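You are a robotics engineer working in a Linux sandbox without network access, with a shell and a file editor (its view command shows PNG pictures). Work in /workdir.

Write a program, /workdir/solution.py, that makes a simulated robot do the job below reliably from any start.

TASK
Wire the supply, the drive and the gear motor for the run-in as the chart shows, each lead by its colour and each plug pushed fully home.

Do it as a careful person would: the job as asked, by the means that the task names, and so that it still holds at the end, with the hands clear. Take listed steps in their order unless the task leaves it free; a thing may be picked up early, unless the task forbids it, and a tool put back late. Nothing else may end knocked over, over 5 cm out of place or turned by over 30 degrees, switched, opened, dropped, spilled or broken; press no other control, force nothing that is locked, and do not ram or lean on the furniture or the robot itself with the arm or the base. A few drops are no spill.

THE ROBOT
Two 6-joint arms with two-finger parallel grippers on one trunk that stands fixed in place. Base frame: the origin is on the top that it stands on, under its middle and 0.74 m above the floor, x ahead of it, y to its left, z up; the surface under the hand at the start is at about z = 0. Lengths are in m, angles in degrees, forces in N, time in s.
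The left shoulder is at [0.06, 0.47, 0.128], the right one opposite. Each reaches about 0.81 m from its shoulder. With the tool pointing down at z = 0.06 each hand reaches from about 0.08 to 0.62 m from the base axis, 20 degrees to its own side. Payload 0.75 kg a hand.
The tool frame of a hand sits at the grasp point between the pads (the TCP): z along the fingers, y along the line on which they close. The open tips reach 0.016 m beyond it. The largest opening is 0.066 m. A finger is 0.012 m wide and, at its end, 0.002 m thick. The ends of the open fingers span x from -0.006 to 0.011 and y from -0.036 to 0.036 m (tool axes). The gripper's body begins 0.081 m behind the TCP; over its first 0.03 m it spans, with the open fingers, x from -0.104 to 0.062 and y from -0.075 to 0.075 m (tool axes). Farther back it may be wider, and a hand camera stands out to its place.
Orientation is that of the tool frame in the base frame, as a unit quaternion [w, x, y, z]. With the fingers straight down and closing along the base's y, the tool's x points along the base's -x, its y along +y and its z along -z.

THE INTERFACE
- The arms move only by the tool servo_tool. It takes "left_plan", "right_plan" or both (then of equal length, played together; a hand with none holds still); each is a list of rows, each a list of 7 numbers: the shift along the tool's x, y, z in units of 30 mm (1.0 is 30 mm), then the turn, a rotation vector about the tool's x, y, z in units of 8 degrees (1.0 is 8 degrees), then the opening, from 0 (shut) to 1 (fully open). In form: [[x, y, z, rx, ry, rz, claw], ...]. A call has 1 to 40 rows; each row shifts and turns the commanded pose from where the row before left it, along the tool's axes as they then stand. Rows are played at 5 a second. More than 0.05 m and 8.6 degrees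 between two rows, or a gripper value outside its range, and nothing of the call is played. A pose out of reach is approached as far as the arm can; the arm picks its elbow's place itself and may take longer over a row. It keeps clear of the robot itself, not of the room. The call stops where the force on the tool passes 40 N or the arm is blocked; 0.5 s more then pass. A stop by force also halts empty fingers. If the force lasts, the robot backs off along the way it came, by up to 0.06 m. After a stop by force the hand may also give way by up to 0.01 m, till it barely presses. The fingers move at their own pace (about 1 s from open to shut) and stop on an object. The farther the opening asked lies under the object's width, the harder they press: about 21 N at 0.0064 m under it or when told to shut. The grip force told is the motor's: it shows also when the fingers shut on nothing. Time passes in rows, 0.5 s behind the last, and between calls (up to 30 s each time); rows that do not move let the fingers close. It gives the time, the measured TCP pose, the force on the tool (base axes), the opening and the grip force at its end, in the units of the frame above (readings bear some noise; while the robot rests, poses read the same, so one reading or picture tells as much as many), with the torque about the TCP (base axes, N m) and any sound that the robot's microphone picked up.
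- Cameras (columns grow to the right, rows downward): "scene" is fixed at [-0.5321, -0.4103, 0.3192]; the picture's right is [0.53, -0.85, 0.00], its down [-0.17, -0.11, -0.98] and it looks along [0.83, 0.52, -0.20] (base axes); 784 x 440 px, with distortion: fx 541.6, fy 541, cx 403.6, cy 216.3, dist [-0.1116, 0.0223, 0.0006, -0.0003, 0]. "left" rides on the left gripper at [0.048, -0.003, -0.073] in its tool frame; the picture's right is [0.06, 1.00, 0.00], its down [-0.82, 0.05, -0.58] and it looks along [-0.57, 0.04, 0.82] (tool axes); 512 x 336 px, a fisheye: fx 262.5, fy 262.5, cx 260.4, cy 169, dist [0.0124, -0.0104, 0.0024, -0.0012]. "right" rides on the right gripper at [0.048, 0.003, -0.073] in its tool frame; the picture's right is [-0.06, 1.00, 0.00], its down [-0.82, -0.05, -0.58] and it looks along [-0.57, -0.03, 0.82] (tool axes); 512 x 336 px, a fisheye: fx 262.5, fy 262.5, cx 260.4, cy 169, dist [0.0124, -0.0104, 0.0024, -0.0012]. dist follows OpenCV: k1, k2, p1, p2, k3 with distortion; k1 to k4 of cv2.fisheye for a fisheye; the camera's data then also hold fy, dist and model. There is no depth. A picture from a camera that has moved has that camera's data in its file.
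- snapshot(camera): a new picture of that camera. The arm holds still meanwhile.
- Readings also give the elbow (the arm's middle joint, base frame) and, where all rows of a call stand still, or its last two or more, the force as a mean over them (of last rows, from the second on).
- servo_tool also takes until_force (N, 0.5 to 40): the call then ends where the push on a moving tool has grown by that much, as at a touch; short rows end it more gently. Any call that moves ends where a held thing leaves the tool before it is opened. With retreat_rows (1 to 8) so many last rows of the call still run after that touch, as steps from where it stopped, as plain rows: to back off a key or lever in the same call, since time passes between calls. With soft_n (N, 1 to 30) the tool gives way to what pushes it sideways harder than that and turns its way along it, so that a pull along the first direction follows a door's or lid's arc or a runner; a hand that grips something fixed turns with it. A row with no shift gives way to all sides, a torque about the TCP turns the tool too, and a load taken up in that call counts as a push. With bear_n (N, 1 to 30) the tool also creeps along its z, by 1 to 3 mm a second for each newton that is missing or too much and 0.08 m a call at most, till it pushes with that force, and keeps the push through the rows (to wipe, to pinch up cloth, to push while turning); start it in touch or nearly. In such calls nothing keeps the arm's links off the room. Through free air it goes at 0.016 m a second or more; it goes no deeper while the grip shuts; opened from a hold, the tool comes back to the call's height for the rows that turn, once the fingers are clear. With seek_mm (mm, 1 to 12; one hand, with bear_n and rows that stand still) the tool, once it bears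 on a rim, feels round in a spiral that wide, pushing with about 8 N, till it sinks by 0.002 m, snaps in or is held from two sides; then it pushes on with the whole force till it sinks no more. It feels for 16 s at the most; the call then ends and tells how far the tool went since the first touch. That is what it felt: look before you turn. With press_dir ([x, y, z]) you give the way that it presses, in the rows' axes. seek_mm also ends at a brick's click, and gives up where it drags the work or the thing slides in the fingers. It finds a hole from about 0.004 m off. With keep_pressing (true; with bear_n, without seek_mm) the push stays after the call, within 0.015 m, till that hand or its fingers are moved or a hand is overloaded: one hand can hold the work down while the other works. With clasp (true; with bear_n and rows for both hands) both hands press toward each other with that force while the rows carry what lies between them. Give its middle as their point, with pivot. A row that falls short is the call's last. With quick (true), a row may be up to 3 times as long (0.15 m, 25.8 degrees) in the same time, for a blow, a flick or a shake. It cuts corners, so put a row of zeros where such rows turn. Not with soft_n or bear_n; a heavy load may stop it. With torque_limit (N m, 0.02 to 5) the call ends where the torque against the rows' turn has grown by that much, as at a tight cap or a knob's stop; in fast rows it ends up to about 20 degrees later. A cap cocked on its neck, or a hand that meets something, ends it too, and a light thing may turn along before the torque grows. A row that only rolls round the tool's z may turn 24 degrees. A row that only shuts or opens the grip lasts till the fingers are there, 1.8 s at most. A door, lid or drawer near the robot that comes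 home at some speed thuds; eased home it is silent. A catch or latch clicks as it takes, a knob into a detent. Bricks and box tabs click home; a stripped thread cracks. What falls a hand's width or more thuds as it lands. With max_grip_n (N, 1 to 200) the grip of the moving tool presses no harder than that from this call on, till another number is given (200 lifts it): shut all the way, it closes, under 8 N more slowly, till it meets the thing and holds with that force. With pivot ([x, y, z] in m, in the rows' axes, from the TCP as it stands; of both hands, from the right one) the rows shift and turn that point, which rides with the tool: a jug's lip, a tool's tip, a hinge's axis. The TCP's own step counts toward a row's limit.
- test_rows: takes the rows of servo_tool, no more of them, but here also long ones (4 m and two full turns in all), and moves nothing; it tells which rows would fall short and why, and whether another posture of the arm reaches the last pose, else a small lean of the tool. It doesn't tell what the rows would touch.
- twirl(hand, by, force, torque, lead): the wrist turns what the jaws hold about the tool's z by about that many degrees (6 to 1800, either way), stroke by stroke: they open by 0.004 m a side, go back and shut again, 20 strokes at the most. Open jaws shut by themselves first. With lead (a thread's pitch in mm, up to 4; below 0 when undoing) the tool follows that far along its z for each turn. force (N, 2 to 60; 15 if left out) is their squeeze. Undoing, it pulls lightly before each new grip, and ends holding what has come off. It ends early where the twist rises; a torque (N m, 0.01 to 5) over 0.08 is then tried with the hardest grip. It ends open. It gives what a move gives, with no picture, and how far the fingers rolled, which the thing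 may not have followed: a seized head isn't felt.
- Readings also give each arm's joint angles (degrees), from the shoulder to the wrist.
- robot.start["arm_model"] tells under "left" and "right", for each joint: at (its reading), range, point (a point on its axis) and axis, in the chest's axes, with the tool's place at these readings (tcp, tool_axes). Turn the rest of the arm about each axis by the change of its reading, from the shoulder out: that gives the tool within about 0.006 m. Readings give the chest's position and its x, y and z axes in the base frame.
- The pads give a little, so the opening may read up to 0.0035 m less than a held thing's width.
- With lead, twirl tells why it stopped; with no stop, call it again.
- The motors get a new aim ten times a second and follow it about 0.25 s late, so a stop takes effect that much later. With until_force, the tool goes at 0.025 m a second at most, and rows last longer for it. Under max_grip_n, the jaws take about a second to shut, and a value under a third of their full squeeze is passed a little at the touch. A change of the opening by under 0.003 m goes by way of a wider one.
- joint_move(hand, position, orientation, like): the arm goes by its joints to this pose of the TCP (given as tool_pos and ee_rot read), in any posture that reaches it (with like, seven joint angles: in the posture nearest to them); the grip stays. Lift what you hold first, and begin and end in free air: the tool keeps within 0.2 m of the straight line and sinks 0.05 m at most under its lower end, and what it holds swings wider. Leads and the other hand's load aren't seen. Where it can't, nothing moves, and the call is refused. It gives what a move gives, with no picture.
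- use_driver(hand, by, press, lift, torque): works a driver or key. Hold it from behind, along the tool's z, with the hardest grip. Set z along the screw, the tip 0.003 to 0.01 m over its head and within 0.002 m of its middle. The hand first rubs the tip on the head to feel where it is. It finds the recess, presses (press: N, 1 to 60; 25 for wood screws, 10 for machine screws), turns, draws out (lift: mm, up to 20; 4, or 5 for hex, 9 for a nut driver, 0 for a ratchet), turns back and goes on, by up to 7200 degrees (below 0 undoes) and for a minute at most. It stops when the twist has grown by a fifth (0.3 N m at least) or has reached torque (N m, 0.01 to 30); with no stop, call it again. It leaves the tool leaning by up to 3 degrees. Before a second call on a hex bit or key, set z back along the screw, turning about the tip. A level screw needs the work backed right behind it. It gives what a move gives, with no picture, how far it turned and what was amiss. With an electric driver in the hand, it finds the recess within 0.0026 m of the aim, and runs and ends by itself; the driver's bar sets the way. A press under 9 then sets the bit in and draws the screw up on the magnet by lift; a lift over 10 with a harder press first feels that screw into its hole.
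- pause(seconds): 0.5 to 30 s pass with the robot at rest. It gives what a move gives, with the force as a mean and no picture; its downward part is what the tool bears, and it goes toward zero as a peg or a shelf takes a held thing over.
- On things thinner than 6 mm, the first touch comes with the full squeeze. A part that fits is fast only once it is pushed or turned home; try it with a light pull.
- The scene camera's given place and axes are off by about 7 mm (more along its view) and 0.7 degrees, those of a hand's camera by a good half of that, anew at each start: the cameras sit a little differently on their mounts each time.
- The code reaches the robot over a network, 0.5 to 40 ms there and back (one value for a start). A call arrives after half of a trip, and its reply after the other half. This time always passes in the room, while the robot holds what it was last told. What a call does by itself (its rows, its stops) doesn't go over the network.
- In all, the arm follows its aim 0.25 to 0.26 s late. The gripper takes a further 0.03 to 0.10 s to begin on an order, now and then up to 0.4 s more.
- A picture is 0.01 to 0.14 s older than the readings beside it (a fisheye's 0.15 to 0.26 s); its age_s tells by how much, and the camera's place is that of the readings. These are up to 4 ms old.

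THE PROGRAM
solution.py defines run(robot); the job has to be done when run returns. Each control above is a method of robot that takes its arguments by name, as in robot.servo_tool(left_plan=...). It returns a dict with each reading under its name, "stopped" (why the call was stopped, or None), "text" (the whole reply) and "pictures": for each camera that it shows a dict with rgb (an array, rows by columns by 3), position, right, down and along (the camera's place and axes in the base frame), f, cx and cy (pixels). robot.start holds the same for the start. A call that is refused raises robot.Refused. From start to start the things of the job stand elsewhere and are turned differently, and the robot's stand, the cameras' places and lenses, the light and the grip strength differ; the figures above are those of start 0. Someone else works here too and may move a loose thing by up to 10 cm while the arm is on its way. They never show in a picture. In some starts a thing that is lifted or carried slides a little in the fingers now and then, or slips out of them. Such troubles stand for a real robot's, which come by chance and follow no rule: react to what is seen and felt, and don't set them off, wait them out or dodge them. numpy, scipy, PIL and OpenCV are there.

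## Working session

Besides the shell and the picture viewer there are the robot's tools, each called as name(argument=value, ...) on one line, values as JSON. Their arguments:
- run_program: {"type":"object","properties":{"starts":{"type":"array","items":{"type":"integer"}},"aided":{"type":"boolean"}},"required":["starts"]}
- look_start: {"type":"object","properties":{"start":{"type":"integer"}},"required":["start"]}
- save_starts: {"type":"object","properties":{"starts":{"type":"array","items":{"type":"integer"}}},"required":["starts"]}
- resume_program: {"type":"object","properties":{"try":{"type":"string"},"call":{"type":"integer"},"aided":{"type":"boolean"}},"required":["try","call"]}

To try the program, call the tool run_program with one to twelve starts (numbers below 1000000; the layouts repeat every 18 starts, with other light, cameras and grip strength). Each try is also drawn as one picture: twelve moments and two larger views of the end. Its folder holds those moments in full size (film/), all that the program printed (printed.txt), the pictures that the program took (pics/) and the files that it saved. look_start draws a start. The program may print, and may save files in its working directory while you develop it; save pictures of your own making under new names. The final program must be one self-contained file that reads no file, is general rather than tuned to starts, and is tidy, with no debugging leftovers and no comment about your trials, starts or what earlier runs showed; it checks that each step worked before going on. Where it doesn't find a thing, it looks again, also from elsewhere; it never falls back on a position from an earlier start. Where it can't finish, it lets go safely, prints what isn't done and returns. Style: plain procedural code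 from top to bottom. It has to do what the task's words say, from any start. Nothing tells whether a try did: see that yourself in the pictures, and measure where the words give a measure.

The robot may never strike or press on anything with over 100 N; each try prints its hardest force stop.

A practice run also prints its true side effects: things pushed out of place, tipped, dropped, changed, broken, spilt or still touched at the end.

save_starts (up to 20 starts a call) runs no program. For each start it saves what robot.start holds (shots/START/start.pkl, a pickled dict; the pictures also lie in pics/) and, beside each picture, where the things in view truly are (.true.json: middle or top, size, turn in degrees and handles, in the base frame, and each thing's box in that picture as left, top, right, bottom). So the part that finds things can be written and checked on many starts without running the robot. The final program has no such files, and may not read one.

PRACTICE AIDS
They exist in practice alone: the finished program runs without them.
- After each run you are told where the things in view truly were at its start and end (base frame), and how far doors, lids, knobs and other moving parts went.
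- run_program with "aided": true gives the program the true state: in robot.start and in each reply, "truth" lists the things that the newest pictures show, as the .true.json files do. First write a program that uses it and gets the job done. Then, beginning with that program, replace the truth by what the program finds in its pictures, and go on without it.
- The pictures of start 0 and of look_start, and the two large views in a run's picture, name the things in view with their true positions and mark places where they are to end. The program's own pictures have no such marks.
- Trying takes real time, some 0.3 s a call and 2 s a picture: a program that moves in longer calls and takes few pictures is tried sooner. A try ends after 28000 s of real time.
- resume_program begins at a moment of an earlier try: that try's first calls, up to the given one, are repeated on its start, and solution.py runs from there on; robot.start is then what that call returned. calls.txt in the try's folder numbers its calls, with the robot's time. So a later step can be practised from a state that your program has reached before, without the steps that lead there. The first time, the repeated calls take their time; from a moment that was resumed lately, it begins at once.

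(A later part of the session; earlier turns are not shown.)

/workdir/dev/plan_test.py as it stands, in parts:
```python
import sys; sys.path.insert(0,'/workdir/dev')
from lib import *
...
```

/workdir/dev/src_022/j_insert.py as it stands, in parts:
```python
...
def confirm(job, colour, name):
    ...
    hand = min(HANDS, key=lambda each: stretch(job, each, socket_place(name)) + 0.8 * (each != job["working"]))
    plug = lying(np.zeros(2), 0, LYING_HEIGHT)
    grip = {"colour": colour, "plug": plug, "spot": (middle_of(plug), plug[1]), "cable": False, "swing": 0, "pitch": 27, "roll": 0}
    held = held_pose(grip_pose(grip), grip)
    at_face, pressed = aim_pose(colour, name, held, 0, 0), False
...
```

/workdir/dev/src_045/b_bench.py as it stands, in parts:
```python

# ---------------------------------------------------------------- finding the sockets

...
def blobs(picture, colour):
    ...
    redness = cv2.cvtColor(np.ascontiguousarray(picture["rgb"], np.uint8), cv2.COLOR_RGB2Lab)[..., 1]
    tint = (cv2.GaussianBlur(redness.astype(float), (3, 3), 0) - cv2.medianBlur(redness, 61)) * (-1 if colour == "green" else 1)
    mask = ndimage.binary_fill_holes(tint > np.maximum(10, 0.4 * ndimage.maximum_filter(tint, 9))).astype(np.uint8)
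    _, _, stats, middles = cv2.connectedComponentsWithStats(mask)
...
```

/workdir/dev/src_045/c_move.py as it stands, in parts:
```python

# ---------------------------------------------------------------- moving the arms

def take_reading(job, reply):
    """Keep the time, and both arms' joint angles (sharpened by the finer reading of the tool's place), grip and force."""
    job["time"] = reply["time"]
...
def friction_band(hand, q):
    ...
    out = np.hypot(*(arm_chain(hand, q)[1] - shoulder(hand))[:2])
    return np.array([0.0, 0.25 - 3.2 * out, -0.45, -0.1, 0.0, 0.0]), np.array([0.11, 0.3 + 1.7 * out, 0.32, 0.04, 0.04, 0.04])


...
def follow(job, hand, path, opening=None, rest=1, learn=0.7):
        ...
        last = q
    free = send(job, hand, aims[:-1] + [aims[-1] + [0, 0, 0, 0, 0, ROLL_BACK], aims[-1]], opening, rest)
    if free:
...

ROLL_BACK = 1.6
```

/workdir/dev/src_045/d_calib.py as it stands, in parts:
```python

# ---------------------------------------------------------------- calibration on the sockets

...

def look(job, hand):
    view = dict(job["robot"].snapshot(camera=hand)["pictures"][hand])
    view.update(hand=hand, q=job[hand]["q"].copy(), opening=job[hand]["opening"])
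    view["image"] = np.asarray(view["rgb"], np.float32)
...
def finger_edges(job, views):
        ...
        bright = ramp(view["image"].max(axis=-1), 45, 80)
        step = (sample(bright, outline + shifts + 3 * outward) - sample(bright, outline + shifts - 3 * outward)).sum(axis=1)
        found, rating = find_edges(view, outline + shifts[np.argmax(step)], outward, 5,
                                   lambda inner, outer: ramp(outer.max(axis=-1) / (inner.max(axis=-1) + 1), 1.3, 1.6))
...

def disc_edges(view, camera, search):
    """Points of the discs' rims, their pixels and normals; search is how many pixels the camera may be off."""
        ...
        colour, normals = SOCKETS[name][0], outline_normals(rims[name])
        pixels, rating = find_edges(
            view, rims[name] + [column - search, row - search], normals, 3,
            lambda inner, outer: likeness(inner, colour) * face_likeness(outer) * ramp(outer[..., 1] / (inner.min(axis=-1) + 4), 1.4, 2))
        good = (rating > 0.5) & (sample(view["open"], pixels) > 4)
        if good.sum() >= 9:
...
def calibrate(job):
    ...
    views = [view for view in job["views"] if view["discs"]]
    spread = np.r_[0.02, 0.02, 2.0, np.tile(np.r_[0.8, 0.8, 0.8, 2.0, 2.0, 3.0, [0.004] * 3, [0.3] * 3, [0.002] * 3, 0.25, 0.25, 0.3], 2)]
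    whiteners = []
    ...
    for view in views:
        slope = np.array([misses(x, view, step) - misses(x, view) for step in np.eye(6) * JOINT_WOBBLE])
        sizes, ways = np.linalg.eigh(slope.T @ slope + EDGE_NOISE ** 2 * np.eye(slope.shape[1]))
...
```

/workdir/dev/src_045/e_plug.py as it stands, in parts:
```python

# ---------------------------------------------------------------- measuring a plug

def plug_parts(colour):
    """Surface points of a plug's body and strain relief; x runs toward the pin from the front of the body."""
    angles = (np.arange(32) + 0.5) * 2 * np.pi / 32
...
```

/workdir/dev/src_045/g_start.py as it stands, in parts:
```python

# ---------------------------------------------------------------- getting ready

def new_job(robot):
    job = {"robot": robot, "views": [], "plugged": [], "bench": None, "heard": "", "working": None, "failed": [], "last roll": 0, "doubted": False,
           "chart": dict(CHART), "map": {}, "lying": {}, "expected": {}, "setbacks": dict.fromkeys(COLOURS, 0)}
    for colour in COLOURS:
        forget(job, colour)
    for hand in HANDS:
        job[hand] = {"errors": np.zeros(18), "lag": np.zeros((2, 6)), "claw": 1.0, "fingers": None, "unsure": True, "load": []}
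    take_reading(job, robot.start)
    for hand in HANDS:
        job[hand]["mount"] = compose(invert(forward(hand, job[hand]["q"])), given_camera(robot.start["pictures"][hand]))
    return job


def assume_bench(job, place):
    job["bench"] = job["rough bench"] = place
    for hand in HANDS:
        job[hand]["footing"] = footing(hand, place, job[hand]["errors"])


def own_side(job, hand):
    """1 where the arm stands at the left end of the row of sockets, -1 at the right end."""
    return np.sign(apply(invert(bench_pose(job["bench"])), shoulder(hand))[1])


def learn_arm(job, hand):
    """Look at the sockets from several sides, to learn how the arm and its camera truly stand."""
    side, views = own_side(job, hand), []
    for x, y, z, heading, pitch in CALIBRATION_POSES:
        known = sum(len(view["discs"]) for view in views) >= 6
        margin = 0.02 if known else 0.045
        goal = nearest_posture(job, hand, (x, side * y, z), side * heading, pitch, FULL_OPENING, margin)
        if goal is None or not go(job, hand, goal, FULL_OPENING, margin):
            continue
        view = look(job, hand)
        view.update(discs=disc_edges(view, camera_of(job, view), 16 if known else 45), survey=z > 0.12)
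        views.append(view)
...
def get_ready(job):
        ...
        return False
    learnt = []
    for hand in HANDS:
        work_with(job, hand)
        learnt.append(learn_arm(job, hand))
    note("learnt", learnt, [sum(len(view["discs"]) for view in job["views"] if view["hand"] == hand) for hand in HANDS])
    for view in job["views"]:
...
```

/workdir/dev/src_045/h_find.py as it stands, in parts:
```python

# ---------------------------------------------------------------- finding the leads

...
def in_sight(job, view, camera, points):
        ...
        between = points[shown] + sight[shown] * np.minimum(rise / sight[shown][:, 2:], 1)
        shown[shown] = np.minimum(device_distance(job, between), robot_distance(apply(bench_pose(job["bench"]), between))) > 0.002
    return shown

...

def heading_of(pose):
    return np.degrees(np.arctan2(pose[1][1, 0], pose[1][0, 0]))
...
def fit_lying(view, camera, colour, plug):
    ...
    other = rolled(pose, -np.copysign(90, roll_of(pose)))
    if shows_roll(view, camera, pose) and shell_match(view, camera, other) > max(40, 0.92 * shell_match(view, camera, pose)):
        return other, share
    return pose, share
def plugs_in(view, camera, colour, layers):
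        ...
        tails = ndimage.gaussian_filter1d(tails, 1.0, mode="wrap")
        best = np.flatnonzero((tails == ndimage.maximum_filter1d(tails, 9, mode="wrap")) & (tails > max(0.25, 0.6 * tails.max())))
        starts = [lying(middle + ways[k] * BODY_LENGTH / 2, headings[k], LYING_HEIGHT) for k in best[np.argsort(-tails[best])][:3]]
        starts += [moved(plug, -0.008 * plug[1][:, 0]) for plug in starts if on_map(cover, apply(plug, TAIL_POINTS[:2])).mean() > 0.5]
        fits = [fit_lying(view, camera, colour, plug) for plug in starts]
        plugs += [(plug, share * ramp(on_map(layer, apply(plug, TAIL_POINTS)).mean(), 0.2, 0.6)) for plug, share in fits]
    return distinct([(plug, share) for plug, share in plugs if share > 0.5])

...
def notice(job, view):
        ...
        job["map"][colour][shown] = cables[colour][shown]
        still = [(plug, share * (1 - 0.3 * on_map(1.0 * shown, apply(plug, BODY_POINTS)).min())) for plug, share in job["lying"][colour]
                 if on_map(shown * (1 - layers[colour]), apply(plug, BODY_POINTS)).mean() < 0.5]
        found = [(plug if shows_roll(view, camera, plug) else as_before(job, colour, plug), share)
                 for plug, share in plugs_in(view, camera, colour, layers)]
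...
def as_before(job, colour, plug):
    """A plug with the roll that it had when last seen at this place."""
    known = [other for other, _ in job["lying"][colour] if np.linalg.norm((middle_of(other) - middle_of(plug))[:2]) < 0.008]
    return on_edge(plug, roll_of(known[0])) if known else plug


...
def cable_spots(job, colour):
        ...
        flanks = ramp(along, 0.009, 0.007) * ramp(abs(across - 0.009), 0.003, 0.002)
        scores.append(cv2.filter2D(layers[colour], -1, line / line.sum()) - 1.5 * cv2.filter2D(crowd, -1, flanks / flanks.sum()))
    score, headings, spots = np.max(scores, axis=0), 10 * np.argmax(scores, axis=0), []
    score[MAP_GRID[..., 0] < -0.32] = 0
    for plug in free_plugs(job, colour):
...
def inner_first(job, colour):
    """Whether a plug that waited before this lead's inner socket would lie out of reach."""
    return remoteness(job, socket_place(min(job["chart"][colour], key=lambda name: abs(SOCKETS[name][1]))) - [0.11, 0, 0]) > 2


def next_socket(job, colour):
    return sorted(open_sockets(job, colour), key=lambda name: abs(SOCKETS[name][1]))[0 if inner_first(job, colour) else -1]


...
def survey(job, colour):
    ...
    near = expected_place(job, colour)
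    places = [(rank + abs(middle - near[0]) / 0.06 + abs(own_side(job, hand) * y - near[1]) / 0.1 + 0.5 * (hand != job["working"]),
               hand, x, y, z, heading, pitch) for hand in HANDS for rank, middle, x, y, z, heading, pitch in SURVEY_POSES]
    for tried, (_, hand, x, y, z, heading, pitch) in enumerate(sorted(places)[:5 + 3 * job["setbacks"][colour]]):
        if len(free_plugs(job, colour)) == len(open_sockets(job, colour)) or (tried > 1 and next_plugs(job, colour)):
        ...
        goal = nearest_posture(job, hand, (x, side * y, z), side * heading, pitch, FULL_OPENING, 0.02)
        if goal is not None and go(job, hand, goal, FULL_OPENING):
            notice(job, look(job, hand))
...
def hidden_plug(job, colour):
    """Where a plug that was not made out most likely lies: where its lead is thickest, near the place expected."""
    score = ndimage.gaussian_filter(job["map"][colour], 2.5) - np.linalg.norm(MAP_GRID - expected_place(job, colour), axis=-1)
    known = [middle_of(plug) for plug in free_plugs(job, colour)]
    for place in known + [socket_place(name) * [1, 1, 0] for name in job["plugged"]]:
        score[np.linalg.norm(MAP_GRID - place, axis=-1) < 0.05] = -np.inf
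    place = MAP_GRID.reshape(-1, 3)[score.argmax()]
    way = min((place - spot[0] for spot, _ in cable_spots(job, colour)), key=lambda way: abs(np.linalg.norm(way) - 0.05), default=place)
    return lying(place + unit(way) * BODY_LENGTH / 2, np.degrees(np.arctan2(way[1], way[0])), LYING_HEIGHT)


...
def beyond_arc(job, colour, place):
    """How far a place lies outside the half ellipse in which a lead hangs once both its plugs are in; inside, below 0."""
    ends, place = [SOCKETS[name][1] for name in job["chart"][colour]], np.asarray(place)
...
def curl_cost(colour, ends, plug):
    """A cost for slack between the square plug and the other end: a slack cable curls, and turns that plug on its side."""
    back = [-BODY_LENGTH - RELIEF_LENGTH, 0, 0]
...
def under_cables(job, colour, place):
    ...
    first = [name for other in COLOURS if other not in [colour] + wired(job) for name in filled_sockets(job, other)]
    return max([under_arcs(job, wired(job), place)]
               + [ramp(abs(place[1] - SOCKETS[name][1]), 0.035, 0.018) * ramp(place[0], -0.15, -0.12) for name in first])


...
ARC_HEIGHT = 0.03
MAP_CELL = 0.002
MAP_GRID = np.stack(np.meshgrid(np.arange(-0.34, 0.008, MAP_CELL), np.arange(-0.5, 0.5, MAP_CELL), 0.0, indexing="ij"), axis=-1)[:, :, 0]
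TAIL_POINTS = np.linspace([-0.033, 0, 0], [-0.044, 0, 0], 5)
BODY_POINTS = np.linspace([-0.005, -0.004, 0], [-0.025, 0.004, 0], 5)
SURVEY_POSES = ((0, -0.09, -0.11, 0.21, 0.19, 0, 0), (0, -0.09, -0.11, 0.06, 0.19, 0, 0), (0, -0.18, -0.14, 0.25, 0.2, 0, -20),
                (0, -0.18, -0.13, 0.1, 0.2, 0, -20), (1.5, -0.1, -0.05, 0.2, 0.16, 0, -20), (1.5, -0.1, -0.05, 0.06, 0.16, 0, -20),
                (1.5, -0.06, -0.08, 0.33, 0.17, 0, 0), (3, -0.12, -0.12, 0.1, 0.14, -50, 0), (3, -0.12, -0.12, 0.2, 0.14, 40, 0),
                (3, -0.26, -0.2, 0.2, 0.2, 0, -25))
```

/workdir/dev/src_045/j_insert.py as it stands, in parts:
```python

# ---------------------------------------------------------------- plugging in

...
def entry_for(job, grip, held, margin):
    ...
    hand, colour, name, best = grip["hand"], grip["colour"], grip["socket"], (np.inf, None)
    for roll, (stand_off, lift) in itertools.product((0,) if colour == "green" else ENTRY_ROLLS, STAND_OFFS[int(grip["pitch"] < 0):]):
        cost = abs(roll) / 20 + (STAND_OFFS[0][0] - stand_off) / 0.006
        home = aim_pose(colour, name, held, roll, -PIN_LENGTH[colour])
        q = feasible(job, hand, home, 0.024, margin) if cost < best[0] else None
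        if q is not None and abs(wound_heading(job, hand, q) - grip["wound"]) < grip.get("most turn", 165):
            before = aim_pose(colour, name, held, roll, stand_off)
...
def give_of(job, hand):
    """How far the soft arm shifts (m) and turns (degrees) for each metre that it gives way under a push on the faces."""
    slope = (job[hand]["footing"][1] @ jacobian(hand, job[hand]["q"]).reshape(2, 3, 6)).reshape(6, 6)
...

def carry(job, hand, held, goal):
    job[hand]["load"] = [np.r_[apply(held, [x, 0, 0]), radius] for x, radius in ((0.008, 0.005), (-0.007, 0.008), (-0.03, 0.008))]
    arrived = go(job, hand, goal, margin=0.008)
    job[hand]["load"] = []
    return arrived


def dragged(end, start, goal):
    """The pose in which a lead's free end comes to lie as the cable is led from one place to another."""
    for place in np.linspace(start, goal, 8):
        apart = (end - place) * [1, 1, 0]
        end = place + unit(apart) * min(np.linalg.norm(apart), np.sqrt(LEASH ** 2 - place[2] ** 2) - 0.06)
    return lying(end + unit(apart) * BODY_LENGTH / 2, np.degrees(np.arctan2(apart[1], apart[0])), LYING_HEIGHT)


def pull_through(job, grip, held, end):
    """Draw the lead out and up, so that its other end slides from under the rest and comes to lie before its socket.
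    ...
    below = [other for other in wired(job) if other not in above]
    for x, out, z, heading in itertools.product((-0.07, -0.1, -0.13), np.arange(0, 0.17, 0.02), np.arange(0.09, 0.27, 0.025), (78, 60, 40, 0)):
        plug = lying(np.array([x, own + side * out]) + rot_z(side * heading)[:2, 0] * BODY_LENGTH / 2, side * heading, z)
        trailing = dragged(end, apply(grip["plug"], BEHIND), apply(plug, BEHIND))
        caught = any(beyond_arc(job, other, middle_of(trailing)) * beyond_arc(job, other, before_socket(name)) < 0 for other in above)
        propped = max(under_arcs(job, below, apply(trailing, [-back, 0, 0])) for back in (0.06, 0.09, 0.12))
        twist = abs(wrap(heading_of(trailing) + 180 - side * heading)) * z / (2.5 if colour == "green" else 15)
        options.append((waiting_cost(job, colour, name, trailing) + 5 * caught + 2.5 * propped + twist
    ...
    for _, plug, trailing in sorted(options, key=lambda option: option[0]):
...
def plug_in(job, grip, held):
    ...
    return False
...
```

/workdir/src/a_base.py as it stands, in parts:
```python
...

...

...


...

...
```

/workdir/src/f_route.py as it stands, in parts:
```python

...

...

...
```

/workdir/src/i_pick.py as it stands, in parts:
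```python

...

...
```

```bash
cd /workdir; cat > /tmp/e4.py <<'EOF'
import sys; sys.path.insert(0,'/workdir/dev')
from sub import *
BAR='# ---------------------------------------------------------------- '
def head(f,title,consts,old):
    sub(f,old,'',BAR+title+'\n\n',BAR+title+'\n\n'+consts.strip('\n')+'\n\n\n')
def tail(f,first):
    s=open('/workdir/'+f).read(); return s[s.rindex('\n\n\n'+first)+1:]

# a_base
sub('src/a_base.py','''Lengths are in metres''','''The program finds the row of sockets, reads the chart, calibrates both arms on the sockets and maps the leads.  Then it
takes one plug after another to its socket, pushes until it snaps, and checks by sight that it is home.  All that it
knows is kept in one dict, the job.

Lengths are in metres''',
'''DISC_RADIUS = 0.0135
''','''DISC_RADIUS = 0.0135

# Each lead joins the two sockets of its colour.  The drive takes 24 V unless the chart shows otherwise.
WIRING = {"red": ("24 V", "+"), "black": ("0 V", "-"), "orange": ("MOTOR", "motor POWER"),
          "green": ("ENCODER", "motor ENCODER")}

# A plug's frame has its origin at the front of its body and x toward the pin.  The green plug is square, the rest round.
PIN_LENGTH = {"red": 0.0132, "black": 0.0132, "orange": 0.0088, "green": 0.0122}
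BODY_LENGTH = 0.0297
RELIEF_LENGTH = 0.011
LYING_HEIGHT = 0.0075
CABLE_RADIUS = 0.0023
CABLE_LENGTH = 0.31
''','TIP_REACH = 0.016\n','',"The green plug is square, the rest round.","The green one is square, the rest round.")
# b_bench
head('src/b_bench.py','finding the sockets','''
# The chart leans back behind the devices, about in this plane of the bench frame.
CHART_NORMAL = np.array([0.87, 0.0, -0.5])
CHART_DEPTH = 0.17
''',tail('src/b_bench.py','CHART_NORMAL'))
sub('src/b_bench.py','''    tint = (cv2.GaussianBlur(redness.astype(float), (3, 3), 0) - cv2.medianBlur(redness, 61)) * (-1 if colour == "green" else 1)
''','''    tint = cv2.GaussianBlur(redness.astype(float), (3, 3), 0) - cv2.medianBlur(redness, 61)
    tint = -tint if colour == "green" else tint
''')
# c_move
head('src/c_move.py','moving the arms','ROLL_BACK = 1.6',tail('src/c_move.py','ROLL_BACK'))
sub('src/c_move.py',"Keep the time, and both arms' joint angles (sharpened by the finer reading of the tool's place), grip and force.","Keep the time and each arm's grip, force and joint angles, sharpened by the finer reading of the tool's place.",
'''    return np.array([0.0, 0.25 - 3.2 * out, -0.45, -0.1, 0.0, 0.0]), np.array([0.11, 0.3 + 1.7 * out, 0.32, 0.04, 0.04, 0.04])
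''','''    sag = np.array([0.0, 0.25 - 3.2 * out, -0.45, -0.1, 0.0, 0.0])
    return sag, np.array([0.11, 0.3 + 1.7 * out, 0.32, 0.04, 0.04, 0.04])
''')
# d_calib
head('src/d_calib.py','calibration on the sockets','''
# An arm's errors are 18 numbers: the zeros of its joints (0-5), the shift (6-8) and turn (9-11) of its camera, the
# shift (12-14) and tilt (15-16) of its foot, and how many pixels too wide its camera shows a disc (17).
ERROR_SPREAD = np.r_[0.8, 0.8, 0.8, 2.0, 2.0, 3.0, [0.004] * 3, [0.3] * 3, [0.002] * 3, 0.25, 0.25, 0.3]
JOINT_WOBBLE = 0.05
EDGE_NOISE = 0.4
FINGER_OUTLINE = np.array([[-0.0197, 0.0051, -0.035], [-0.0018, 0.0, 0.0152], [0.0085, 0.0, 0.0162],
                           [0.0186, 0.023, -0.035], [0.0252, 0.0254, -0.0435], [0.0274, 0.027, -0.054],
                           [0.0178, 0.0275, -0.059], [0.0174, 0.028, -0.085], [-0.037, 0.01, -0.085],
                           [-0.0197, 0.0051, -0.035]])
''',tail('src/d_calib.py','JOINT_WOBBLE'))
sub('src/d_calib.py','''        step = (sample(bright, outline + shifts + 3 * outward) - sample(bright, outline + shifts - 3 * outward)).sum(axis=1)
        found, rating = find_edges(view, outline + shifts[np.argmax(step)], outward, 5,''','''        step = sample(bright, outline + shifts + 3 * outward) - sample(bright, outline + shifts - 3 * outward)
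        found, rating = find_edges(view, outline + shifts[np.argmax(step.sum(axis=1))], outward, 5,''',
'''        pixels, rating = find_edges(
            view, rims[name] + [column - search, row - search], normals, 3,
            lambda inner, outer: likeness(inner, colour) * face_likeness(outer) * ramp(outer[..., 1] / (inner.min(axis=-1) + 4), 1.4, 2))
''','''        pixels, rating = find_edges(view, rims[name] + [column - search, row - search], normals, 3,
                                    functools.partial(is_rim, colour))
''','''def disc_edges(''','''def is_rim(colour, inner, outer):
    return likeness(inner, colour) * face_likeness(outer) * ramp(outer[..., 1] / (inner.min(axis=-1) + 4), 1.4, 2)


def disc_edges(''','np.tile(np.r_[0.8, 0.8, 0.8, 2.0, 2.0, 3.0, [0.004] * 3, [0.3] * 3, [0.002] * 3, 0.25, 0.25, 0.3], 2)','np.tile(ERROR_SPREAD, 2)',
'''def look(job, hand):
''','''def look(job, hand):
    """A view: a new picture from a hand's camera, with the joint angles and the opening at which it was taken."""
''')
# e_plug
head('src/e_plug.py','measuring a plug','''
# Half width, half height, corner radius and bevel of the bodies; half width and height of the green plug's metal shell.
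ROUND_BODY = (0.0079, 0.0079, 0.0079, 0.0012)
BOX_BODY = (0.0078, 0.0073, 0.0015, 0.0015)
BOX_SHELL = (0.0055, 0.0035)
''',tail('src/e_plug.py','BODY_LENGTH'))
sub('src/e_plug.py',"Surface points of a plug's body and strain relief; x runs toward the pin from the front of the body.","Surface points of a plug's body and of its strain relief.")
# f_route
head('src/f_route.py','keeping clear','''
# The devices as boxes (two corners each) and upright drums (x, y, radius, height) in the bench frame.
BOXES = np.array([[[0, 0.164, 0], [0.12, 0.334, 0.11]], [[0, -0.115, 0], [0.07, 0.115, 0.1]],
                  [[0, -0.305, 0], [0.05, -0.175, 0.097]], [[0.05, -0.41, 0], [0.18, -0.26, 0.14]]])
MOTOR_DRUM = np.array([[0.098, -0.322, 0.031, 0.262]])

# The robot's own feet as drums in the base frame, the slope of its post and the thickness of its arms.
ROBOT_FEET = np.array([[0, 0, 0.057, 0.058], [-0.004, 0, 0.035, 0.085]] + [
    [x, y, radius, height] for y in (0.47, -0.47)
    for x, radius, height in ((0.066, 0.12, 0.012), (0.062, 0.112, 0.088), (0.06, 0.05, 0.17), (-0.08, 0.11, 0.08))])
POST_LEAN = 0.31
LINK_RADII = (0.019, 0.019, 0.03, 0.025, 0.025, 0.03, 0.035, 0.027, 0.027, 0.027)
''',tail('src/f_route.py','BOXES'))
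sub('src/f_route.py','''    lowest = min(tool(job, hand, q)[0][2] for q in (start, goal)) - 0.005
''','''    lowest = min(0.1, *(tool(job, hand, q)[0][2] - 0.005 for q in (start, goal)))
''','> min(lowest, 0.1) for q','> lowest for q',
'''    options = itertools.product((0, 0.03, -0.03, 0.06), (0, 0.04, -0.04, 0.08, -0.08), (0, 0.03, 0.06), (0, -15, 15, -30),
                                (0, 15, -15, 30, -30), (0, 25, -25))
    for *shift, lean, roll, swing in sorted(options, key=lambda x: np.linalg.norm(np.divide(x, [.03, .04, .03, 12, 15, 20]))):
''','''    options = itertools.product((0, 0.03, -0.03, 0.06), (0, 0.04, -0.04, 0.08, -0.08), (0, 0.03, 0.06),
                                (0, -15, 15, -30), (0, 15, -15, 30, -30), (0, 25, -25))
    scale = np.array([0.03, 0.04, 0.03, 12, 15, 20])
    for *shift, lean, roll, swing in sorted(options, key=lambda option: np.linalg.norm(option / scale)):
''')
# g_start
head('src/g_start.py','getting ready','''
# High poses for looking round, as x, y, heading and pitch of the left hand in the base frame, and the cameras to use.
TOUR = ((0.36, 0.47, 0, 0, ("scene",)), (0.08, 0.17, -10, 20, ("scene", *HANDS)), (0.54, 0.35, -150, -25, HANDS))
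TOUR_HEIGHT = 0.35

# Poses for looking at the sockets, as x, y, z, heading and pitch in the bench frame of the hand at their left end.
CALIBRATION_POSES = ((-0.1, 0.17, 0.19, 0, 0), (-0.1, 0.03, 0.15, 0, 8), (-0.09, 0.12, 0.1, -50, 5),
                     (-0.06, 0.04, 0.075, 0, 15), (-0.1, 0.12, 0.1, 50, 5), (-0.075, 0.24, 0.08, 0, 22),
                     (-0.14, 0.25, 0.2, 0, -15), (-0.12, 0.08, 0.2, 0, -20))
''',tail('src/g_start.py','CHART ='))
put('src/g_start.py','new_job','''
def new_job(robot):
    job = {
        "robot": robot,
        "bench": None,                          # x, y and turn of the bench frame in the base frame
        "chart": dict(WIRING),                  # the two sockets of each lead
        "views": [],                            # the views on which the arms are calibrated
        "working": None,                        # the hand that is not parked
        "heard": "",                            # sounds since the plugs were last checked
        "map": {},                              # for each lead, how much each cell of the bench shows it
        "lying": {},                            # for each lead, the poses of its loose plugs and how well they fit
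        "expected": {},                         # for each lead, where to look for it first
        "plugged": [],                          # the sockets that hold their plug
        "setbacks": dict.fromkeys(COLOURS, 0),  # for each lead, the steps taken since one of its plugs went in
        "failed": [],                           # the poses at which a grip was already tried
        "last roll": 0,                         # which way the square plug was last rolled
        "doubted": False,                       # whether two looks disagreed on how the square plug lies
    }
    for colour in COLOURS:
        forget(job, colour)
    for hand in HANDS:
        job[hand] = {
            "errors": np.zeros(18),
            "lag": np.zeros((2, 6)),            # learnt sag and friction of each joint
            "claw": 1.0,                        # the commanded opening
            "unsure": True,                     # whether the commanded pose is unknown
            "fingers": None,                    # where the camera sees the fingers' edges
            "load": [],                         # balls round the plug that is carried
        }
    take_reading(job, robot.start)
    for hand in HANDS:
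        camera = given_camera(robot.start["pictures"][hand])
        job[hand]["mount"] = compose(invert(forward(hand, job[hand]["q"])), camera)
    return job
''')
sub('src/g_start.py','''    """Look at the sockets from several sides, to learn how the arm and its camera truly stand."""''','''    """Look at the sockets from several sides to learn how the arm and its camera truly stand; True if enough showed."""''',
'''    learnt = []
    for hand in HANDS:
        work_with(job, hand)
        learnt.append(learn_arm(job, hand))
''','''    learnt = [learn_arm(job, hand) for hand in HANDS]
''','''    side, views = own_side(job, hand), []
''','''    work_with(job, hand)
    side, views = own_side(job, hand), []
''','to learn how the arm and its camera truly stand; True if enough showed.','to learn how the arm and its camera stand; True if enough showed.')
# h_find
head('src/h_find.py','finding the leads','''
MAP_CELL = 0.002
MAP_GRID = np.stack(np.meshgrid(np.arange(-0.34, 0.008, MAP_CELL), np.arange(-0.5, 0.5, MAP_CELL), 0.0, indexing="ij"),
                    axis=-1)[:, :, 0]
ARC_HEIGHT = 0.03

# After this many setbacks a lead's plugs may go in in any order, and with poorer grips.
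PATIENCE = 5

# Points on a plug's body and on the cable just behind it, in the plug's frame.
BODY_POINTS = np.linspace([-0.005, -0.004, 0], [-0.025, 0.004, 0], 5)
TAIL_POINTS = np.linspace([-0.033, 0, 0], [-0.044, 0, 0], 5)

# Poses for looking down on the bench: a cost, the x at which the camera looks, then x, y, z, heading and pitch.
SURVEY_POSES = ((0, -0.09, -0.11, 0.21, 0.19, 0, 0), (0, -0.09, -0.11, 0.06, 0.19, 0, 0),
                (0, -0.18, -0.14, 0.25, 0.2, 0, -20), (0, -0.18, -0.13, 0.1, 0.2, 0, -20),
                (1.5, -0.1, -0.05, 0.2, 0.16, 0, -20), (1.5, -0.1, -0.05, 0.06, 0.16, 0, -20),
                (1.5, -0.06, -0.08, 0.33, 0.17, 0, 0), (3, -0.12, -0.12, 0.1, 0.14, -50, 0),
                (3, -0.12, -0.12, 0.2, 0.14, 40, 0), (3, -0.26, -0.2, 0.2, 0.2, 0, -25))
''',tail('src/h_find.py','CABLE_LENGTH'))
sub('src/h_find.py','''        shown[shown] = np.minimum(device_distance(job, between), robot_distance(apply(bench_pose(job["bench"]), between))) > 0.002
''','''        by_robot = robot_distance(apply(bench_pose(job["bench"]), between))
        shown[shown] = np.minimum(device_distance(job, between), by_robot) > 0.002
''','''    if shows_roll(view, camera, pose) and shell_match(view, camera, other) > max(40, 0.92 * shell_match(view, camera, pose)):
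''','''    if (shows_roll(view, camera, pose)
            and shell_match(view, camera, other) > max(40, 0.92 * shell_match(view, camera, pose))):
''','''        best = np.flatnonzero((tails == ndimage.maximum_filter1d(tails, 9, mode="wrap")) & (tails > max(0.25, 0.6 * tails.max())))
        starts = [lying(middle + ways[k] * BODY_LENGTH / 2, headings[k], LYING_HEIGHT) for k in best[np.argsort(-tails[best])][:3]]
        starts += [moved(plug, -0.008 * plug[1][:, 0]) for plug in starts if on_map(cover, apply(plug, TAIL_POINTS[:2])).mean() > 0.5]
        fits = [fit_lying(view, camera, colour, plug) for plug in starts]
        plugs += [(plug, share * ramp(on_map(layer, apply(plug, TAIL_POINTS)).mean(), 0.2, 0.6)) for plug, share in fits]
''','''        peaks = tails == ndimage.maximum_filter1d(tails, 9, mode="wrap")
        best = np.flatnonzero(peaks & (tails > max(0.25, 0.6 * tails.max())))
        starts = [plug_at(middle, headings[k]) for k in best[np.argsort(-tails[best])][:3]]
        starts += [moved(plug, -0.008 * plug[1][:, 0]) for plug in starts
                   if on_map(cover, apply(plug, TAIL_POINTS[:2])).mean() > 0.5]
        for start in starts:
            plug, share = fit_lying(view, camera, colour, start)
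            plugs.append((plug, share * ramp(on_map(layer, apply(plug, TAIL_POINTS)).mean(), 0.2, 0.6)))
''','''def heading_of(''','''def plug_at(middle, heading, height=LYING_HEIGHT):
    """The pose of a level plug that has the middle of its body over this place."""
    return lying(middle[:2] + rot_z(heading)[:2, 0] * BODY_LENGTH / 2, heading, height)


def heading_of(''','''        still = [(plug, share * (1 - 0.3 * on_map(1.0 * shown, apply(plug, BODY_POINTS)).min())) for plug, share in job["lying"][colour]
''','''        still = [(plug, share * (1 - 0.3 * on_map(1.0 * shown, apply(plug, BODY_POINTS)).min()))
                 for plug, share in job["lying"][colour]
''','''    known = [other for other, _ in job["lying"][colour] if np.linalg.norm((middle_of(other) - middle_of(plug))[:2]) < 0.008]
    return on_edge(plug, roll_of(known[0])) if known else plug
''','''    for other, _ in job["lying"][colour]:
        if np.linalg.norm((middle_of(other) - middle_of(plug))[:2]) < 0.008:
            return on_edge(plug, roll_of(other))
    return plug
''','''        scores.append(cv2.filter2D(layers[colour], -1, line / line.sum()) - 1.5 * cv2.filter2D(crowd, -1, flanks / flanks.sum()))
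''','''        scores.append(cv2.filter2D(layers[colour], -1, line / line.sum())
                      - 1.5 * cv2.filter2D(crowd, -1, flanks / flanks.sum()))
''','''    return remoteness(job, socket_place(min(job["chart"][colour], key=lambda name: abs(SOCKETS[name][1]))) - [0.11, 0, 0]) > 2
''','''    inner = min(job["chart"][colour], key=lambda name: abs(SOCKETS[name][1]))
    return remoteness(job, socket_place(inner) - [0.11, 0, 0]) > 2
''','''    return sorted(open_sockets(job, colour), key=lambda name: abs(SOCKETS[name][1]))[0 if inner_first(job, colour) else -1]
''','''    names = sorted(open_sockets(job, colour), key=lambda name: abs(SOCKETS[name][1]))
    return names[0 if inner_first(job, colour) else -1]
''','''    places = [(rank + abs(middle - near[0]) / 0.06 + abs(own_side(job, hand) * y - near[1]) / 0.1 + 0.5 * (hand != job["working"]),
               hand, x, y, z, heading, pitch) for hand in HANDS for rank, middle, x, y, z, heading, pitch in SURVEY_POSES]
''','''    places = [(cost + abs(middle - near[0]) / 0.06 + abs(own_side(job, hand) * y - near[1]) / 0.1
               + 0.5 * (hand != job["working"]), hand, x, y, z, heading, pitch)
              for hand in HANDS for cost, middle, x, y, z, heading, pitch in SURVEY_POSES]
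''','''        if goal is not None and go(job, hand, goal, FULL_OPENING):''','''        if go(job, hand, goal, FULL_OPENING):''',
'''    score = ndimage.gaussian_filter(job["map"][colour], 2.5) - np.linalg.norm(MAP_GRID - expected_place(job, colour), axis=-1)
''','''    score = ndimage.gaussian_filter(job["map"][colour], 2.5)
    score -= np.linalg.norm(MAP_GRID - expected_place(job, colour), axis=-1)
''','''    way = min((place - spot[0] for spot, _ in cable_spots(job, colour)), key=lambda way: abs(np.linalg.norm(way) - 0.05), default=place)
    return lying(place + unit(way) * BODY_LENGTH / 2, np.degrees(np.arctan2(way[1], way[0])), LYING_HEIGHT)
''','''    ways = [place - spot[0] for spot, _ in cable_spots(job, colour)]
    way = min(ways, key=lambda way: abs(np.linalg.norm(way) - 0.05), default=place)
    return plug_at(place, np.degrees(np.arctan2(way[1], way[0])))
''','How far a place lies outside the half ellipse in which a lead hangs once both its plugs are in; inside, below 0.','How far a place lies outside the half ellipse in which a lead hangs once it is wired; inside, below 0.',
'A cost for slack between the square plug and the other end: a slack cable curls, and turns that plug on its side.','A cost for slack behind the square plug: a slack cable curls, and turns that plug on its side.',
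'''    return max([under_arcs(job, wired(job), place)]
               + [ramp(abs(place[1] - SOCKETS[name][1]), 0.035, 0.018) * ramp(place[0], -0.15, -0.12) for name in first])
''','''    in_line = max([ramp(abs(place[1] - SOCKETS[name][1]), 0.035, 0.018) for name in first], default=0.0)
    return max(under_arcs(job, wired(job), place), in_line * ramp(place[0], -0.15, -0.12))
''')
sub('src/g_start.py','if goal is None or not go(job, hand, goal, FULL_OPENING, margin):','if not go(job, hand, goal, FULL_OPENING, margin):')
# i_pick
t=tail('src/i_pick.py','NECK =')
head('src/i_pick.py','choosing a grip','''
# The corners of a fingertip and the middle of the pads' hold, in the tool's frame.
FINGERTIPS = np.array([[-0.002, 0.0, 0.0152], [0.0085, 0.0, 0.0162]])
PAD = np.array([0.003, 0.0, 0.0105])
APPROACH = 0.06

# The openings at which the fingers hold the square plug when it is caught askew by these angles.
EDGE_GRIPS = ((0.0153, 0.0162, 0.0173, 0.0191, 0.0203, 0.0208), (0, 5, 10, 20, 30, 40))

# A grip's swing turns the hand about the upright from the lead's direction; its roll tips the hand about the lead.
LIFTING_SWINGS = (0, 180, 20, -20, 160, -160, 38, -38, 142, -142)
LIFTING_ROLLS = (0, 10, -10, 20, -20, 28, -28)

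# In a plug's frame: the room that the fingers need round it, and how far its stiff cable runs straight back.
ROOM_POINTS = np.array([[x, y, 0] for x in np.arange(-0.04, 0.011, 0.005) for y in np.arange(-0.018, 0.019, 0.004)])
BEHIND = np.array([-0.115, 0.0, 0.0])
LEASH = 0.315
''',t)
sub('src/i_pick.py',BAR+'picking up and laying down\n\n',BAR+'picking up and laying down\n\nCARRY_HEIGHT = 0.085\n\n\n',
BAR+'rolling the square plug off its side\n\n',BAR+'''rolling the square plug off its side

# The strain relief in the plug's frame, and where the pads hold it in the tool's.
NECK = np.array([-BODY_LENGTH - 0.008, 0.0, 0.0])
NECK_PAD = np.array([0.003, 0.0, 0.0115])
NECK_OPENING = 0.016


''',
'''    crowd = [crowding(job, colour, apply(frame, [[x, side * (width + y), 0] for x in (-0.009, -0.002, 0.005) for y in reach]))
             for reach in ((-width, 0.002, 0.005), (0.007, 0.01)) for side in (1, -1)]
''','''    patches = [[[x, side * (width + y), 0] for x in (-0.009, -0.002, 0.005) for y in reach]
               for reach in ((-width, 0.002, 0.005), (0.007, 0.01)) for side in (1, -1)]
    crowd = [crowding(job, colour, apply(frame, patch)) for patch in patches]
''','''"cable": cable, "width": width, "opening": opening,
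                    "swing": swing, "pitch": pitch, "roll": roll, "back": 0.0, "socket": None, "places": [], "crowd": crowd}''',
'''"cable": cable, "width": width,
                    "opening": opening, "swing": swing, "pitch": pitch, "roll": roll, "back": 0.0, "crowd": crowd,
                    "socket": None, "places": []}''',
'''    return [dict(grip, socket=name, back=rear_hold(grip["pitch"]), cost=grip["cost"] + rear_hold(grip["pitch"]) / 0.02 + extra)
            for grips, extra in ((facing, 0.0), (turned, 2.2)) for grip in grips]
''','''    for grips, extra in ((facing, 0.0), (turned, 2.2)):
        for grip in grips:
            back = rear_hold(grip["pitch"])
            grip.update(socket=name, back=back, cost=grip["cost"] + back / 0.02 + extra)
    return facing + turned
''','''    return len(names) == 1 and any(beyond_arc(job, other, middle_of(plug)) < 0 < beyond_arc(job, other, before_socket(names[0]))
                                   for other in wired(job))
''','''    return len(names) == 1 and any(
        beyond_arc(job, other, middle_of(plug)) < 0 < beyond_arc(job, other, before_socket(names[0]))
        for other in wired(job))
''','''                found += [dict(grip, cost=grip["cost"] + 2 - score + apart / 0.03)
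                          for grip in grips_on(job, colour, plug, spot, True, LIFTING_SWINGS, (0, 15, 30), LIFTING_ROLLS)]
''','''                on_cable = grips_on(job, colour, plug, spot, True, LIFTING_SWINGS, (0, 15, 30), LIFTING_ROLLS)
                found += [dict(grip, cost=grip["cost"] + 2 - score + apart / 0.03) for grip in on_cable]
''','''goal))), places) for grip in found if places]
''','''goal))), places)
                  for grip in found if places]
''','''    reachable, best = (pair for pair in grips if within_reach(job, pair[0], grip_pose(pair[0])) is not None), (np.inf, None)
''','''    reachable = ((grip, places) for grip, places in grips if within_reach(job, grip, grip_pose(grip)) is not None)
    best = np.inf, None
''','''    return (abs(middle[0] + 0.11) / 0.05 + abs(middle[1] - SOCKETS[name][1]) / 0.12 + 3 * by_robot + remoteness(job, middle)
            + 12 * crowding(job, colour, apply(plug, ROOM_POINTS)) + 5 * under_cables(job, colour, middle))
''','''    return (abs(middle[0] + 0.11) / 0.05 + abs(middle[1] - SOCKETS[name][1]) / 0.12 + 3 * by_robot
            + remoteness(job, middle) + 12 * crowding(job, colour, apply(plug, ROOM_POINTS))
            + 5 * under_cables(job, colour, middle))
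''','Whether a plug can lie here, its cable passing a spot behind it, without pulling at its other end in these sockets.','Whether a plug can lie here, its cable passing a spot behind it, without pulling at these sockets.',
"The lead's other plug, if that one is to go in next but lies far from the lead's arm; moving this one draws it near.","The lead's other plug, if that is to go in next but lies far from its arm; moving this one draws it near.",
'''    grid = (np.arange(-0.03, -0.16, -0.03), np.arange(-0.54, 0.55, 0.03)) if towed else (np.arange(-0.08, -0.23, -0.02), np.arange(-0.3, 0.31, 0.03))
    for x, y, heading in itertools.product(*grid, range(-90, 91, 30)):
        target = lying(np.array([x, y]) + rot_z(heading)[:2, 0] * BODY_LENGTH / 2, heading, LYING_HEIGHT)
''','''    xs = np.arange(-0.03, -0.16, -0.03) if towed else np.arange(-0.08, -0.23, -0.02)
    ys = np.arange(-0.54, 0.55, 0.03) if towed else np.arange(-0.3, 0.31, 0.03)
    for x, y, heading in itertools.product(xs, ys, range(-90, 91, 30)):
        target = plug_at((x, y), heading)
''','''            cost = (waiting_cost(job, colour, name, waiting) + straighten * curl_cost(colour, ends, target) + way / (0.5 if towed else 0.1)
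                    + turned / 50 + abs(heading) / 150 + 3 * under_arcs(job, others, middle_of(waiting)))
            places.append((cost, target, functools.cache(lambda waiting=waiting: towed or can_be_plugged(job, colour, name, waiting))))
''','''            cost = (waiting_cost(job, colour, name, waiting) + straighten * curl_cost(colour, ends, target)
                    + way / (0.5 if towed else 0.1) + turned / 50 + abs(heading) / 150
                    + 3 * under_arcs(job, others, middle_of(waiting)))
            test = None if towed else functools.cache(functools.partial(can_be_plugged, job, colour, name, waiting))
            places.append((cost, target, test))
''','Each comes with its cost and with a test of whether the lead can then be plugged in.','Each comes with its cost and, unless the plug only tows the other, with a test of whether it can then be plugged in.',
'''target, serves)
              for cost, target, serves in places if''','''target, test)
              for cost, target, test in places if''','for cost, target, serves in sorted','for cost, target, test in sorted','< 150 and serves():','< 150 and (test is None or test()):',
'''        heading = heading_of(plug) + turned
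        target = lying(np.array([x, y]) + rot_z(heading)[:2, 0] * BODY_LENGTH / 2, heading, LYING_HEIGHT)
''','''        target = plug_at((x, y), heading_of(plug) + turned)
''','''            places.append((abs(turned) / 50 + 3 * under_cables(job, colour, middle_of(target)) - 5 * gain, target, lambda: True))
    options = [(grip["cost"] + resting_pose(job, grip, places)[0], grip) for grip in grips_of(job, other_hand(own), colour, plug)]
''','''            cost = abs(turned) / 50 + 3 * under_cables(job, colour, middle_of(target)) - 5 * gain
            places.append((cost, target, None))
    options = [(grip["cost"] + resting_pose(job, grip, places)[0], grip)
               for grip in grips_of(job, other_hand(own), colour, plug)]
''','''for plug, _ in job["lying"][grip["colour"]] if not (grip["socket"] and on_its_side(plug))]''','''for plug, _ in job["lying"][grip["colour"]]
                 if not (grip["socket"] and on_its_side(plug))]''',
'''        if np.linalg.norm(spot[0] - grip["spot"][0]) < 0.012 and max(abs(turned), abs(roll_of(spot) - roll_of(grip["spot"]))) < 15:
''','''        tipped = roll_of(spot) - roll_of(grip["spot"])
        if np.linalg.norm(spot[0] - grip["spot"][0]) < 0.012 and max(abs(turned), abs(tipped)) < 15:
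''','''        if not slide(job, hand, moved(pose, [0, 0, rise or dip]), 0.016 if rise else None, rest=3 if rise else 1, learn=0.0):
''','''        height, opening, rest = (rise, 0.016, 3) if rise else (dip, None, 1)
        if not slide(job, hand, moved(pose, [0, 0, height]), opening, rest, learn=0.0):
''','''    name, anchors, neck, options = socket_for(job, colour, plug), filled_sockets(job, colour), (apply(plug, NECK), plug[1]), []
''','''    name, anchors, ends = socket_for(job, colour, plug), filled_sockets(job, colour), other_ends(job, colour, plug)
    neck, options = (apply(plug, NECK), plug[1]), []
''','''        target = lying(apply(on_edge(plug, 0), [ahead, aside, 0]), heading_of(plug) + np.degrees(aside / 0.22), LYING_HEIGHT)
''','''        heading = heading_of(plug) + np.degrees(aside / 0.22)
        target = lying(apply(on_edge(plug, 0), [ahead, aside, 0]), heading, LYING_HEIGHT)
''','''        cost = waiting_cost(job, colour, name, target) + 2 * curl_cost(colour, other_ends(job, colour, plug), target) + np.hypot(ahead, aside) / 0.08
''','''        cost = (waiting_cost(job, colour, name, target) + 2 * curl_cost(colour, ends, target)
                + np.hypot(ahead, aside) / 0.08)
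''','''                options.append((cost + (needed - abs(last - first)) / 15 + (last > first) + stretch(job, hand, neck[0]) + swing / 360,
                                hand, swing, first, last, target))
''','''                effort = (needed - abs(last - first)) / 15 + (last > first) + stretch(job, hand, neck[0]) + swing / 360
                options.append((cost + effort, hand, swing, first, last, target))
''','if goal is not None and go(job, hand, goal, 0.044, 0.01):','if go(job, hand, goal, 0.044, 0.01):',
'''        beyond = feasible(job, hand, moved(pose, overshoot(grip["plug"], pose)), 0.02, 0.008)
        if beyond is not None:
            go(job, hand, beyond, margin=0.008)
    above = joints_for(job, hand, backed_off(pose, APPROACH))
    if above is not None and go(job, hand, above, margin=0.008):
''','''        go(job, hand, feasible(job, hand, moved(pose, overshoot(grip["plug"], pose)), 0.02, 0.008), margin=0.008)
    if go(job, hand, joints_for(job, hand, backed_off(pose, APPROACH)), margin=0.008):
''','''def lay_down(job, grip):
''','''def lay_down(job, grip):
    """Lay the held end of a lead in the best place that the hand can get to, and let go."""
''','''def draw_back(job, hand):
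''','''def draw_back(job, hand):
    """Lift the hand along its fingers, or else by another clear way; True if it got there."""
''','''def trailing_pose(''','''def dragged(end, start, goal):
    """The pose in which a lead's free end comes to lie as the cable is led from one place to another."""
    for place in np.linspace(start, goal, 8):
        apart = (end - place) * [1, 1, 0]
        end = place + unit(apart) * min(np.linalg.norm(apart), np.sqrt(LEASH ** 2 - place[2] ** 2) - 0.06)
    return plug_at(end, np.degrees(np.arctan2(apart[1], apart[0])))


def trailing_pose(''')
# j_insert
put('src/j_insert.py','dragged','')
head('src/j_insert.py','plugging in','''
# How far before and above its socket a plug may be brought, and how far a round one may be rolled about its pin.
STAND_OFFS = ((0.028, 0.03), (0.018, 0.025), (0.012, 0.01))
ENTRY_ROLLS = (0, 10, -10, 20, -20, 25, -25, 30, -30, 40, -40, 48, -48)

# How much higher the pin is aimed after each miss.
SEARCH_HEIGHTS = (0.0, 0.0, 0.0015, -0.0015, 0.003, -0.003)
JOINT_STIFFNESS = np.array([2.6, 4.0, 4.9, 1.2, 2.4, 0.2])
MOST_PRESSES = 4
''',tail('src/j_insert.py','STAND_OFFS'))
sub('src/j_insert.py','''    for roll, (stand_off, lift) in itertools.product((0,) if colour == "green" else ENTRY_ROLLS, STAND_OFFS[int(grip["pitch"] < 0):]):
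''','''    rolls = (0,) if colour == "green" else ENTRY_ROLLS
    for roll, (stand_off, lift) in itertools.product(rolls, STAND_OFFS[1:] if grip["pitch"] < 0 else STAND_OFFS):
''','''        if q is not None and abs(wound_heading(job, hand, q) - grip["wound"]) < grip.get("most turn", 165):''',
'''        if q is not None and (grip["wound"] is None or abs(wound_heading(job, hand, q) - grip["wound"]) < 165):''',
'"wound": 0, "most turn": np.inf}','"wound": None}',
'How far the soft arm shifts (m) and turns (degrees) for each metre that it gives way under a push on the faces.','The shift and turn of the soft arm for each metre that it gives way under a push on the faces.',
'''def carry(job, hand, held, goal):
    job[hand]["load"] = [np.r_[apply(held, [x, 0, 0]), radius] for x, radius in ((0.008, 0.005), (-0.007, 0.008), (-0.03, 0.008))]
''','''def carry(job, hand, held, goal):
    """Travel with a plug in the hand; True if the arm got there with it."""
    job[hand]["load"] = [np.r_[apply(held, [x, 0, 0]), radius]
                         for x, radius in ((0.008, 0.005), (-0.007, 0.008), (-0.03, 0.008))]
''','''    for x, out, z, heading in itertools.product((-0.07, -0.1, -0.13), np.arange(0, 0.17, 0.02), np.arange(0.09, 0.27, 0.025), (78, 60, 40, 0)):
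        plug = lying(np.array([x, own + side * out]) + rot_z(side * heading)[:2, 0] * BODY_LENGTH / 2, side * heading, z)
''','''    outs, heights = np.arange(0, 0.17, 0.02), np.arange(0.09, 0.27, 0.025)
    for x, out, z, heading in itertools.product((-0.07, -0.1, -0.13), outs, heights, (78, 60, 40, 0)):
        plug = plug_at((x, own + side * out), side * heading, z)
''','''before_socket(name)) < 0 for other in above)''','''before_socket(name)) < 0
                     for other in above)''',
'''        options.append((waiting_cost(job, colour, name, trailing) + 5 * caught + 2.5 * propped + twist
                        + curl_cost(colour, [home_pose(grip["socket"])], trailing) + z / 0.25 + out / 0.3 + abs(x + 0.1) / 0.2, plug, trailing))
''','''        cost = (waiting_cost(job, colour, name, trailing) + 5 * caught + 2.5 * propped + twist
                + curl_cost(colour, [home_pose(grip["socket"])], trailing) + z / 0.25 + out / 0.3 + abs(x + 0.1) / 0.2)
        options.append((cost, plug, trailing))
''','''    arrived = carry(job, hand, held, joints_for(job, hand, moved(aim_pose(colour, name, held, roll, stand_off), [0, 0, lift])))
''','''    above = moved(aim_pose(colour, name, held, roll, stand_off), [0, 0, lift])
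    arrived = carry(job, hand, held, joints_for(job, hand, above))
''','''        while stand_off > 0.013 and feasible(job, hand, aim_pose(colour, name, held, roll, stand_off), 0.024, 0.0) is None:
''','''        while (stand_off > 0.013
               and feasible(job, hand, aim_pose(colour, name, held, roll, stand_off), 0.024, 0.0) is None):
''','''    plug, share = fit_plug(beside_disc(view, camera, name), colour, camera, home, [0.003, 0.0005, 0.0002, 3, 1, 2], (7, 4, 3))
    shown = lead_likeness(sample(view["image"], project(view, apply(compose(invert(camera), home), BODY_POINTS[2:]))), colour).mean()
''','''    plug, share = fit_plug(beside_disc(view, camera, name), colour, camera, home, [0.003, 0.0005, 0.0002, 3, 1, 2])
    pixels = project(view, apply(compose(invert(camera), home), BODY_POINTS[2:]))
    shown = lead_likeness(sample(view["image"], pixels), colour).mean()
''','''    plug, without = lying(np.zeros(2), 0, LYING_HEIGHT), dict(job, plugged=[other for other in job["plugged"] if other != name])
''','''    plug = lying(np.zeros(2), 0, LYING_HEIGHT)
    without = dict(job, plugged=[other for other in job["plugged"] if other != name])
''','Look at a socket whose plug snapped in, and press the plug home if it stands off; False if it is seen not to be in.','Look at a plug that snapped in, and press it home if it stands off; False if it is seen not to be in.',
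"Ways for a hand to hover over a socket, ready to press its plug: the hand, the plug's pose in it and its roll.","Ways to hover over a socket, ready to press its plug: the hand, the plug's pose in it, roll and joint angles.")
# k_run
head('src/k_run.py','the job','''
# A lead is given up after so many setbacks, and no new step is begun after so many seconds.
MOST_SETBACKS = 20
MOST_TIME = 1800.0
''',tail('src/k_run.py','MOST_SETBACKS'))
sub('src/k_run.py','''    return [colour for colour in COLOURS if open_sockets(job, colour) and job["setbacks"][colour] < MOST_SETBACKS and job["time"] < MOST_TIME]
''','''    return [colour for colour in COLOURS
            if open_sockets(job, colour) and job["setbacks"][colour] < MOST_SETBACKS and job["time"] < MOST_TIME]
''','''middle_of(plug)) < 0 for other in hindrances''','''middle_of(plug)) < 0
                   for other in hindrances''','''.items() if amount > 0.7''','''.items()
                  if amount > 0.7''','''def wire_up(job):
''','''def wire_up(job):
    """Take one step after another, each with the lead that is readiest, until all are wired or given up."""
''','''def check_plug(job, colour, name):
''','''def check_plug(job, colour, name):
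    """Count a socket as open again if its plug is not home."""
''')
EOF
rm -rf dev/src_pre; cp -r src dev/src_pre; python3 /tmp/e4.py && awk 'length>120 && $0 !~ /^ *note\(/ {print FILENAME":"FNR":"length": "$0}' src/*.py
cat > dev/final.py <<'EOF'
import glob,re,ast,sys
s=''.join(open(f).read() for f in sorted(glob.glob('/workdir/src/*.py')))
s=''.join(l for l in s.splitlines(True) if not re.match(r'\s*(note|checkpoint)\(',l))
s=s.rstrip('\n')+'\n'
t=ast.parse(s)
assert 'note(' not in s and 'checkpoint' not in s
assert '\n\n\n\n' not in s
# unused names
top=[n.name for n in t.body if isinstance(n,ast.FunctionDef)]+[x.id for n in t.body if isinstance(n,ast.Assign) for x in n.targets]
used={n.id for n in ast.walk(t) if isinstance(n,ast.Name) and isinstance(n.ctx,ast.Load)}
print('unused top',[n for n in top if n not in used], 'twice',{n for n in top if top.count(n)>1})
import builtins
for f in t.body:
    if isinstance(f,ast.FunctionDef):
        st={n.id for n in ast.walk(f) if isinstance(n,ast.Name) and isinstance(n.ctx,ast.Store)}|{a.arg for n in ast.walk(f) if isinstance(n,ast.arguments) for a in n.args}|{n.name for n in ast.walk(f) if isinstance(n,ast.FunctionDef) and n is not f}
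        ld={n.id for n in ast.walk(f) if isinstance(n,ast.Name) and isinstance(n.ctx,ast.Load)}
        if st-ld-{'_'}: print('unused in',f.name,st-ld-{'_'})
        un=ld-st-set(top)-set(dir(builtins))-{'np','cv2','ndimage','Rotation','functools','itertools'}
        if un: print('UNDEFINED in',f.name,un)
        if st&set(top): print('shadows in',f.name,st&set(top))
open(sys.argv[1] if len(sys.argv)>1 else '/workdir/solution.py','w').write(s); print(len(s.splitlines()),'lines, longest',max(map(len,s.splitlines())))
EOF
python3 dev/final.py /tmp/final.py
```

```text
src/d_calib.py:165:125:         return disc_misses(view, camera_of(job, dict(view, q=view["q"] + wobble), x[:3], errors), view["discs"]) + errors[17]
unused top [] twice set()
shadows in plug_outline {'run'}
UNDEFINED in run {'refusal'}
2285 lines, longest 125
```

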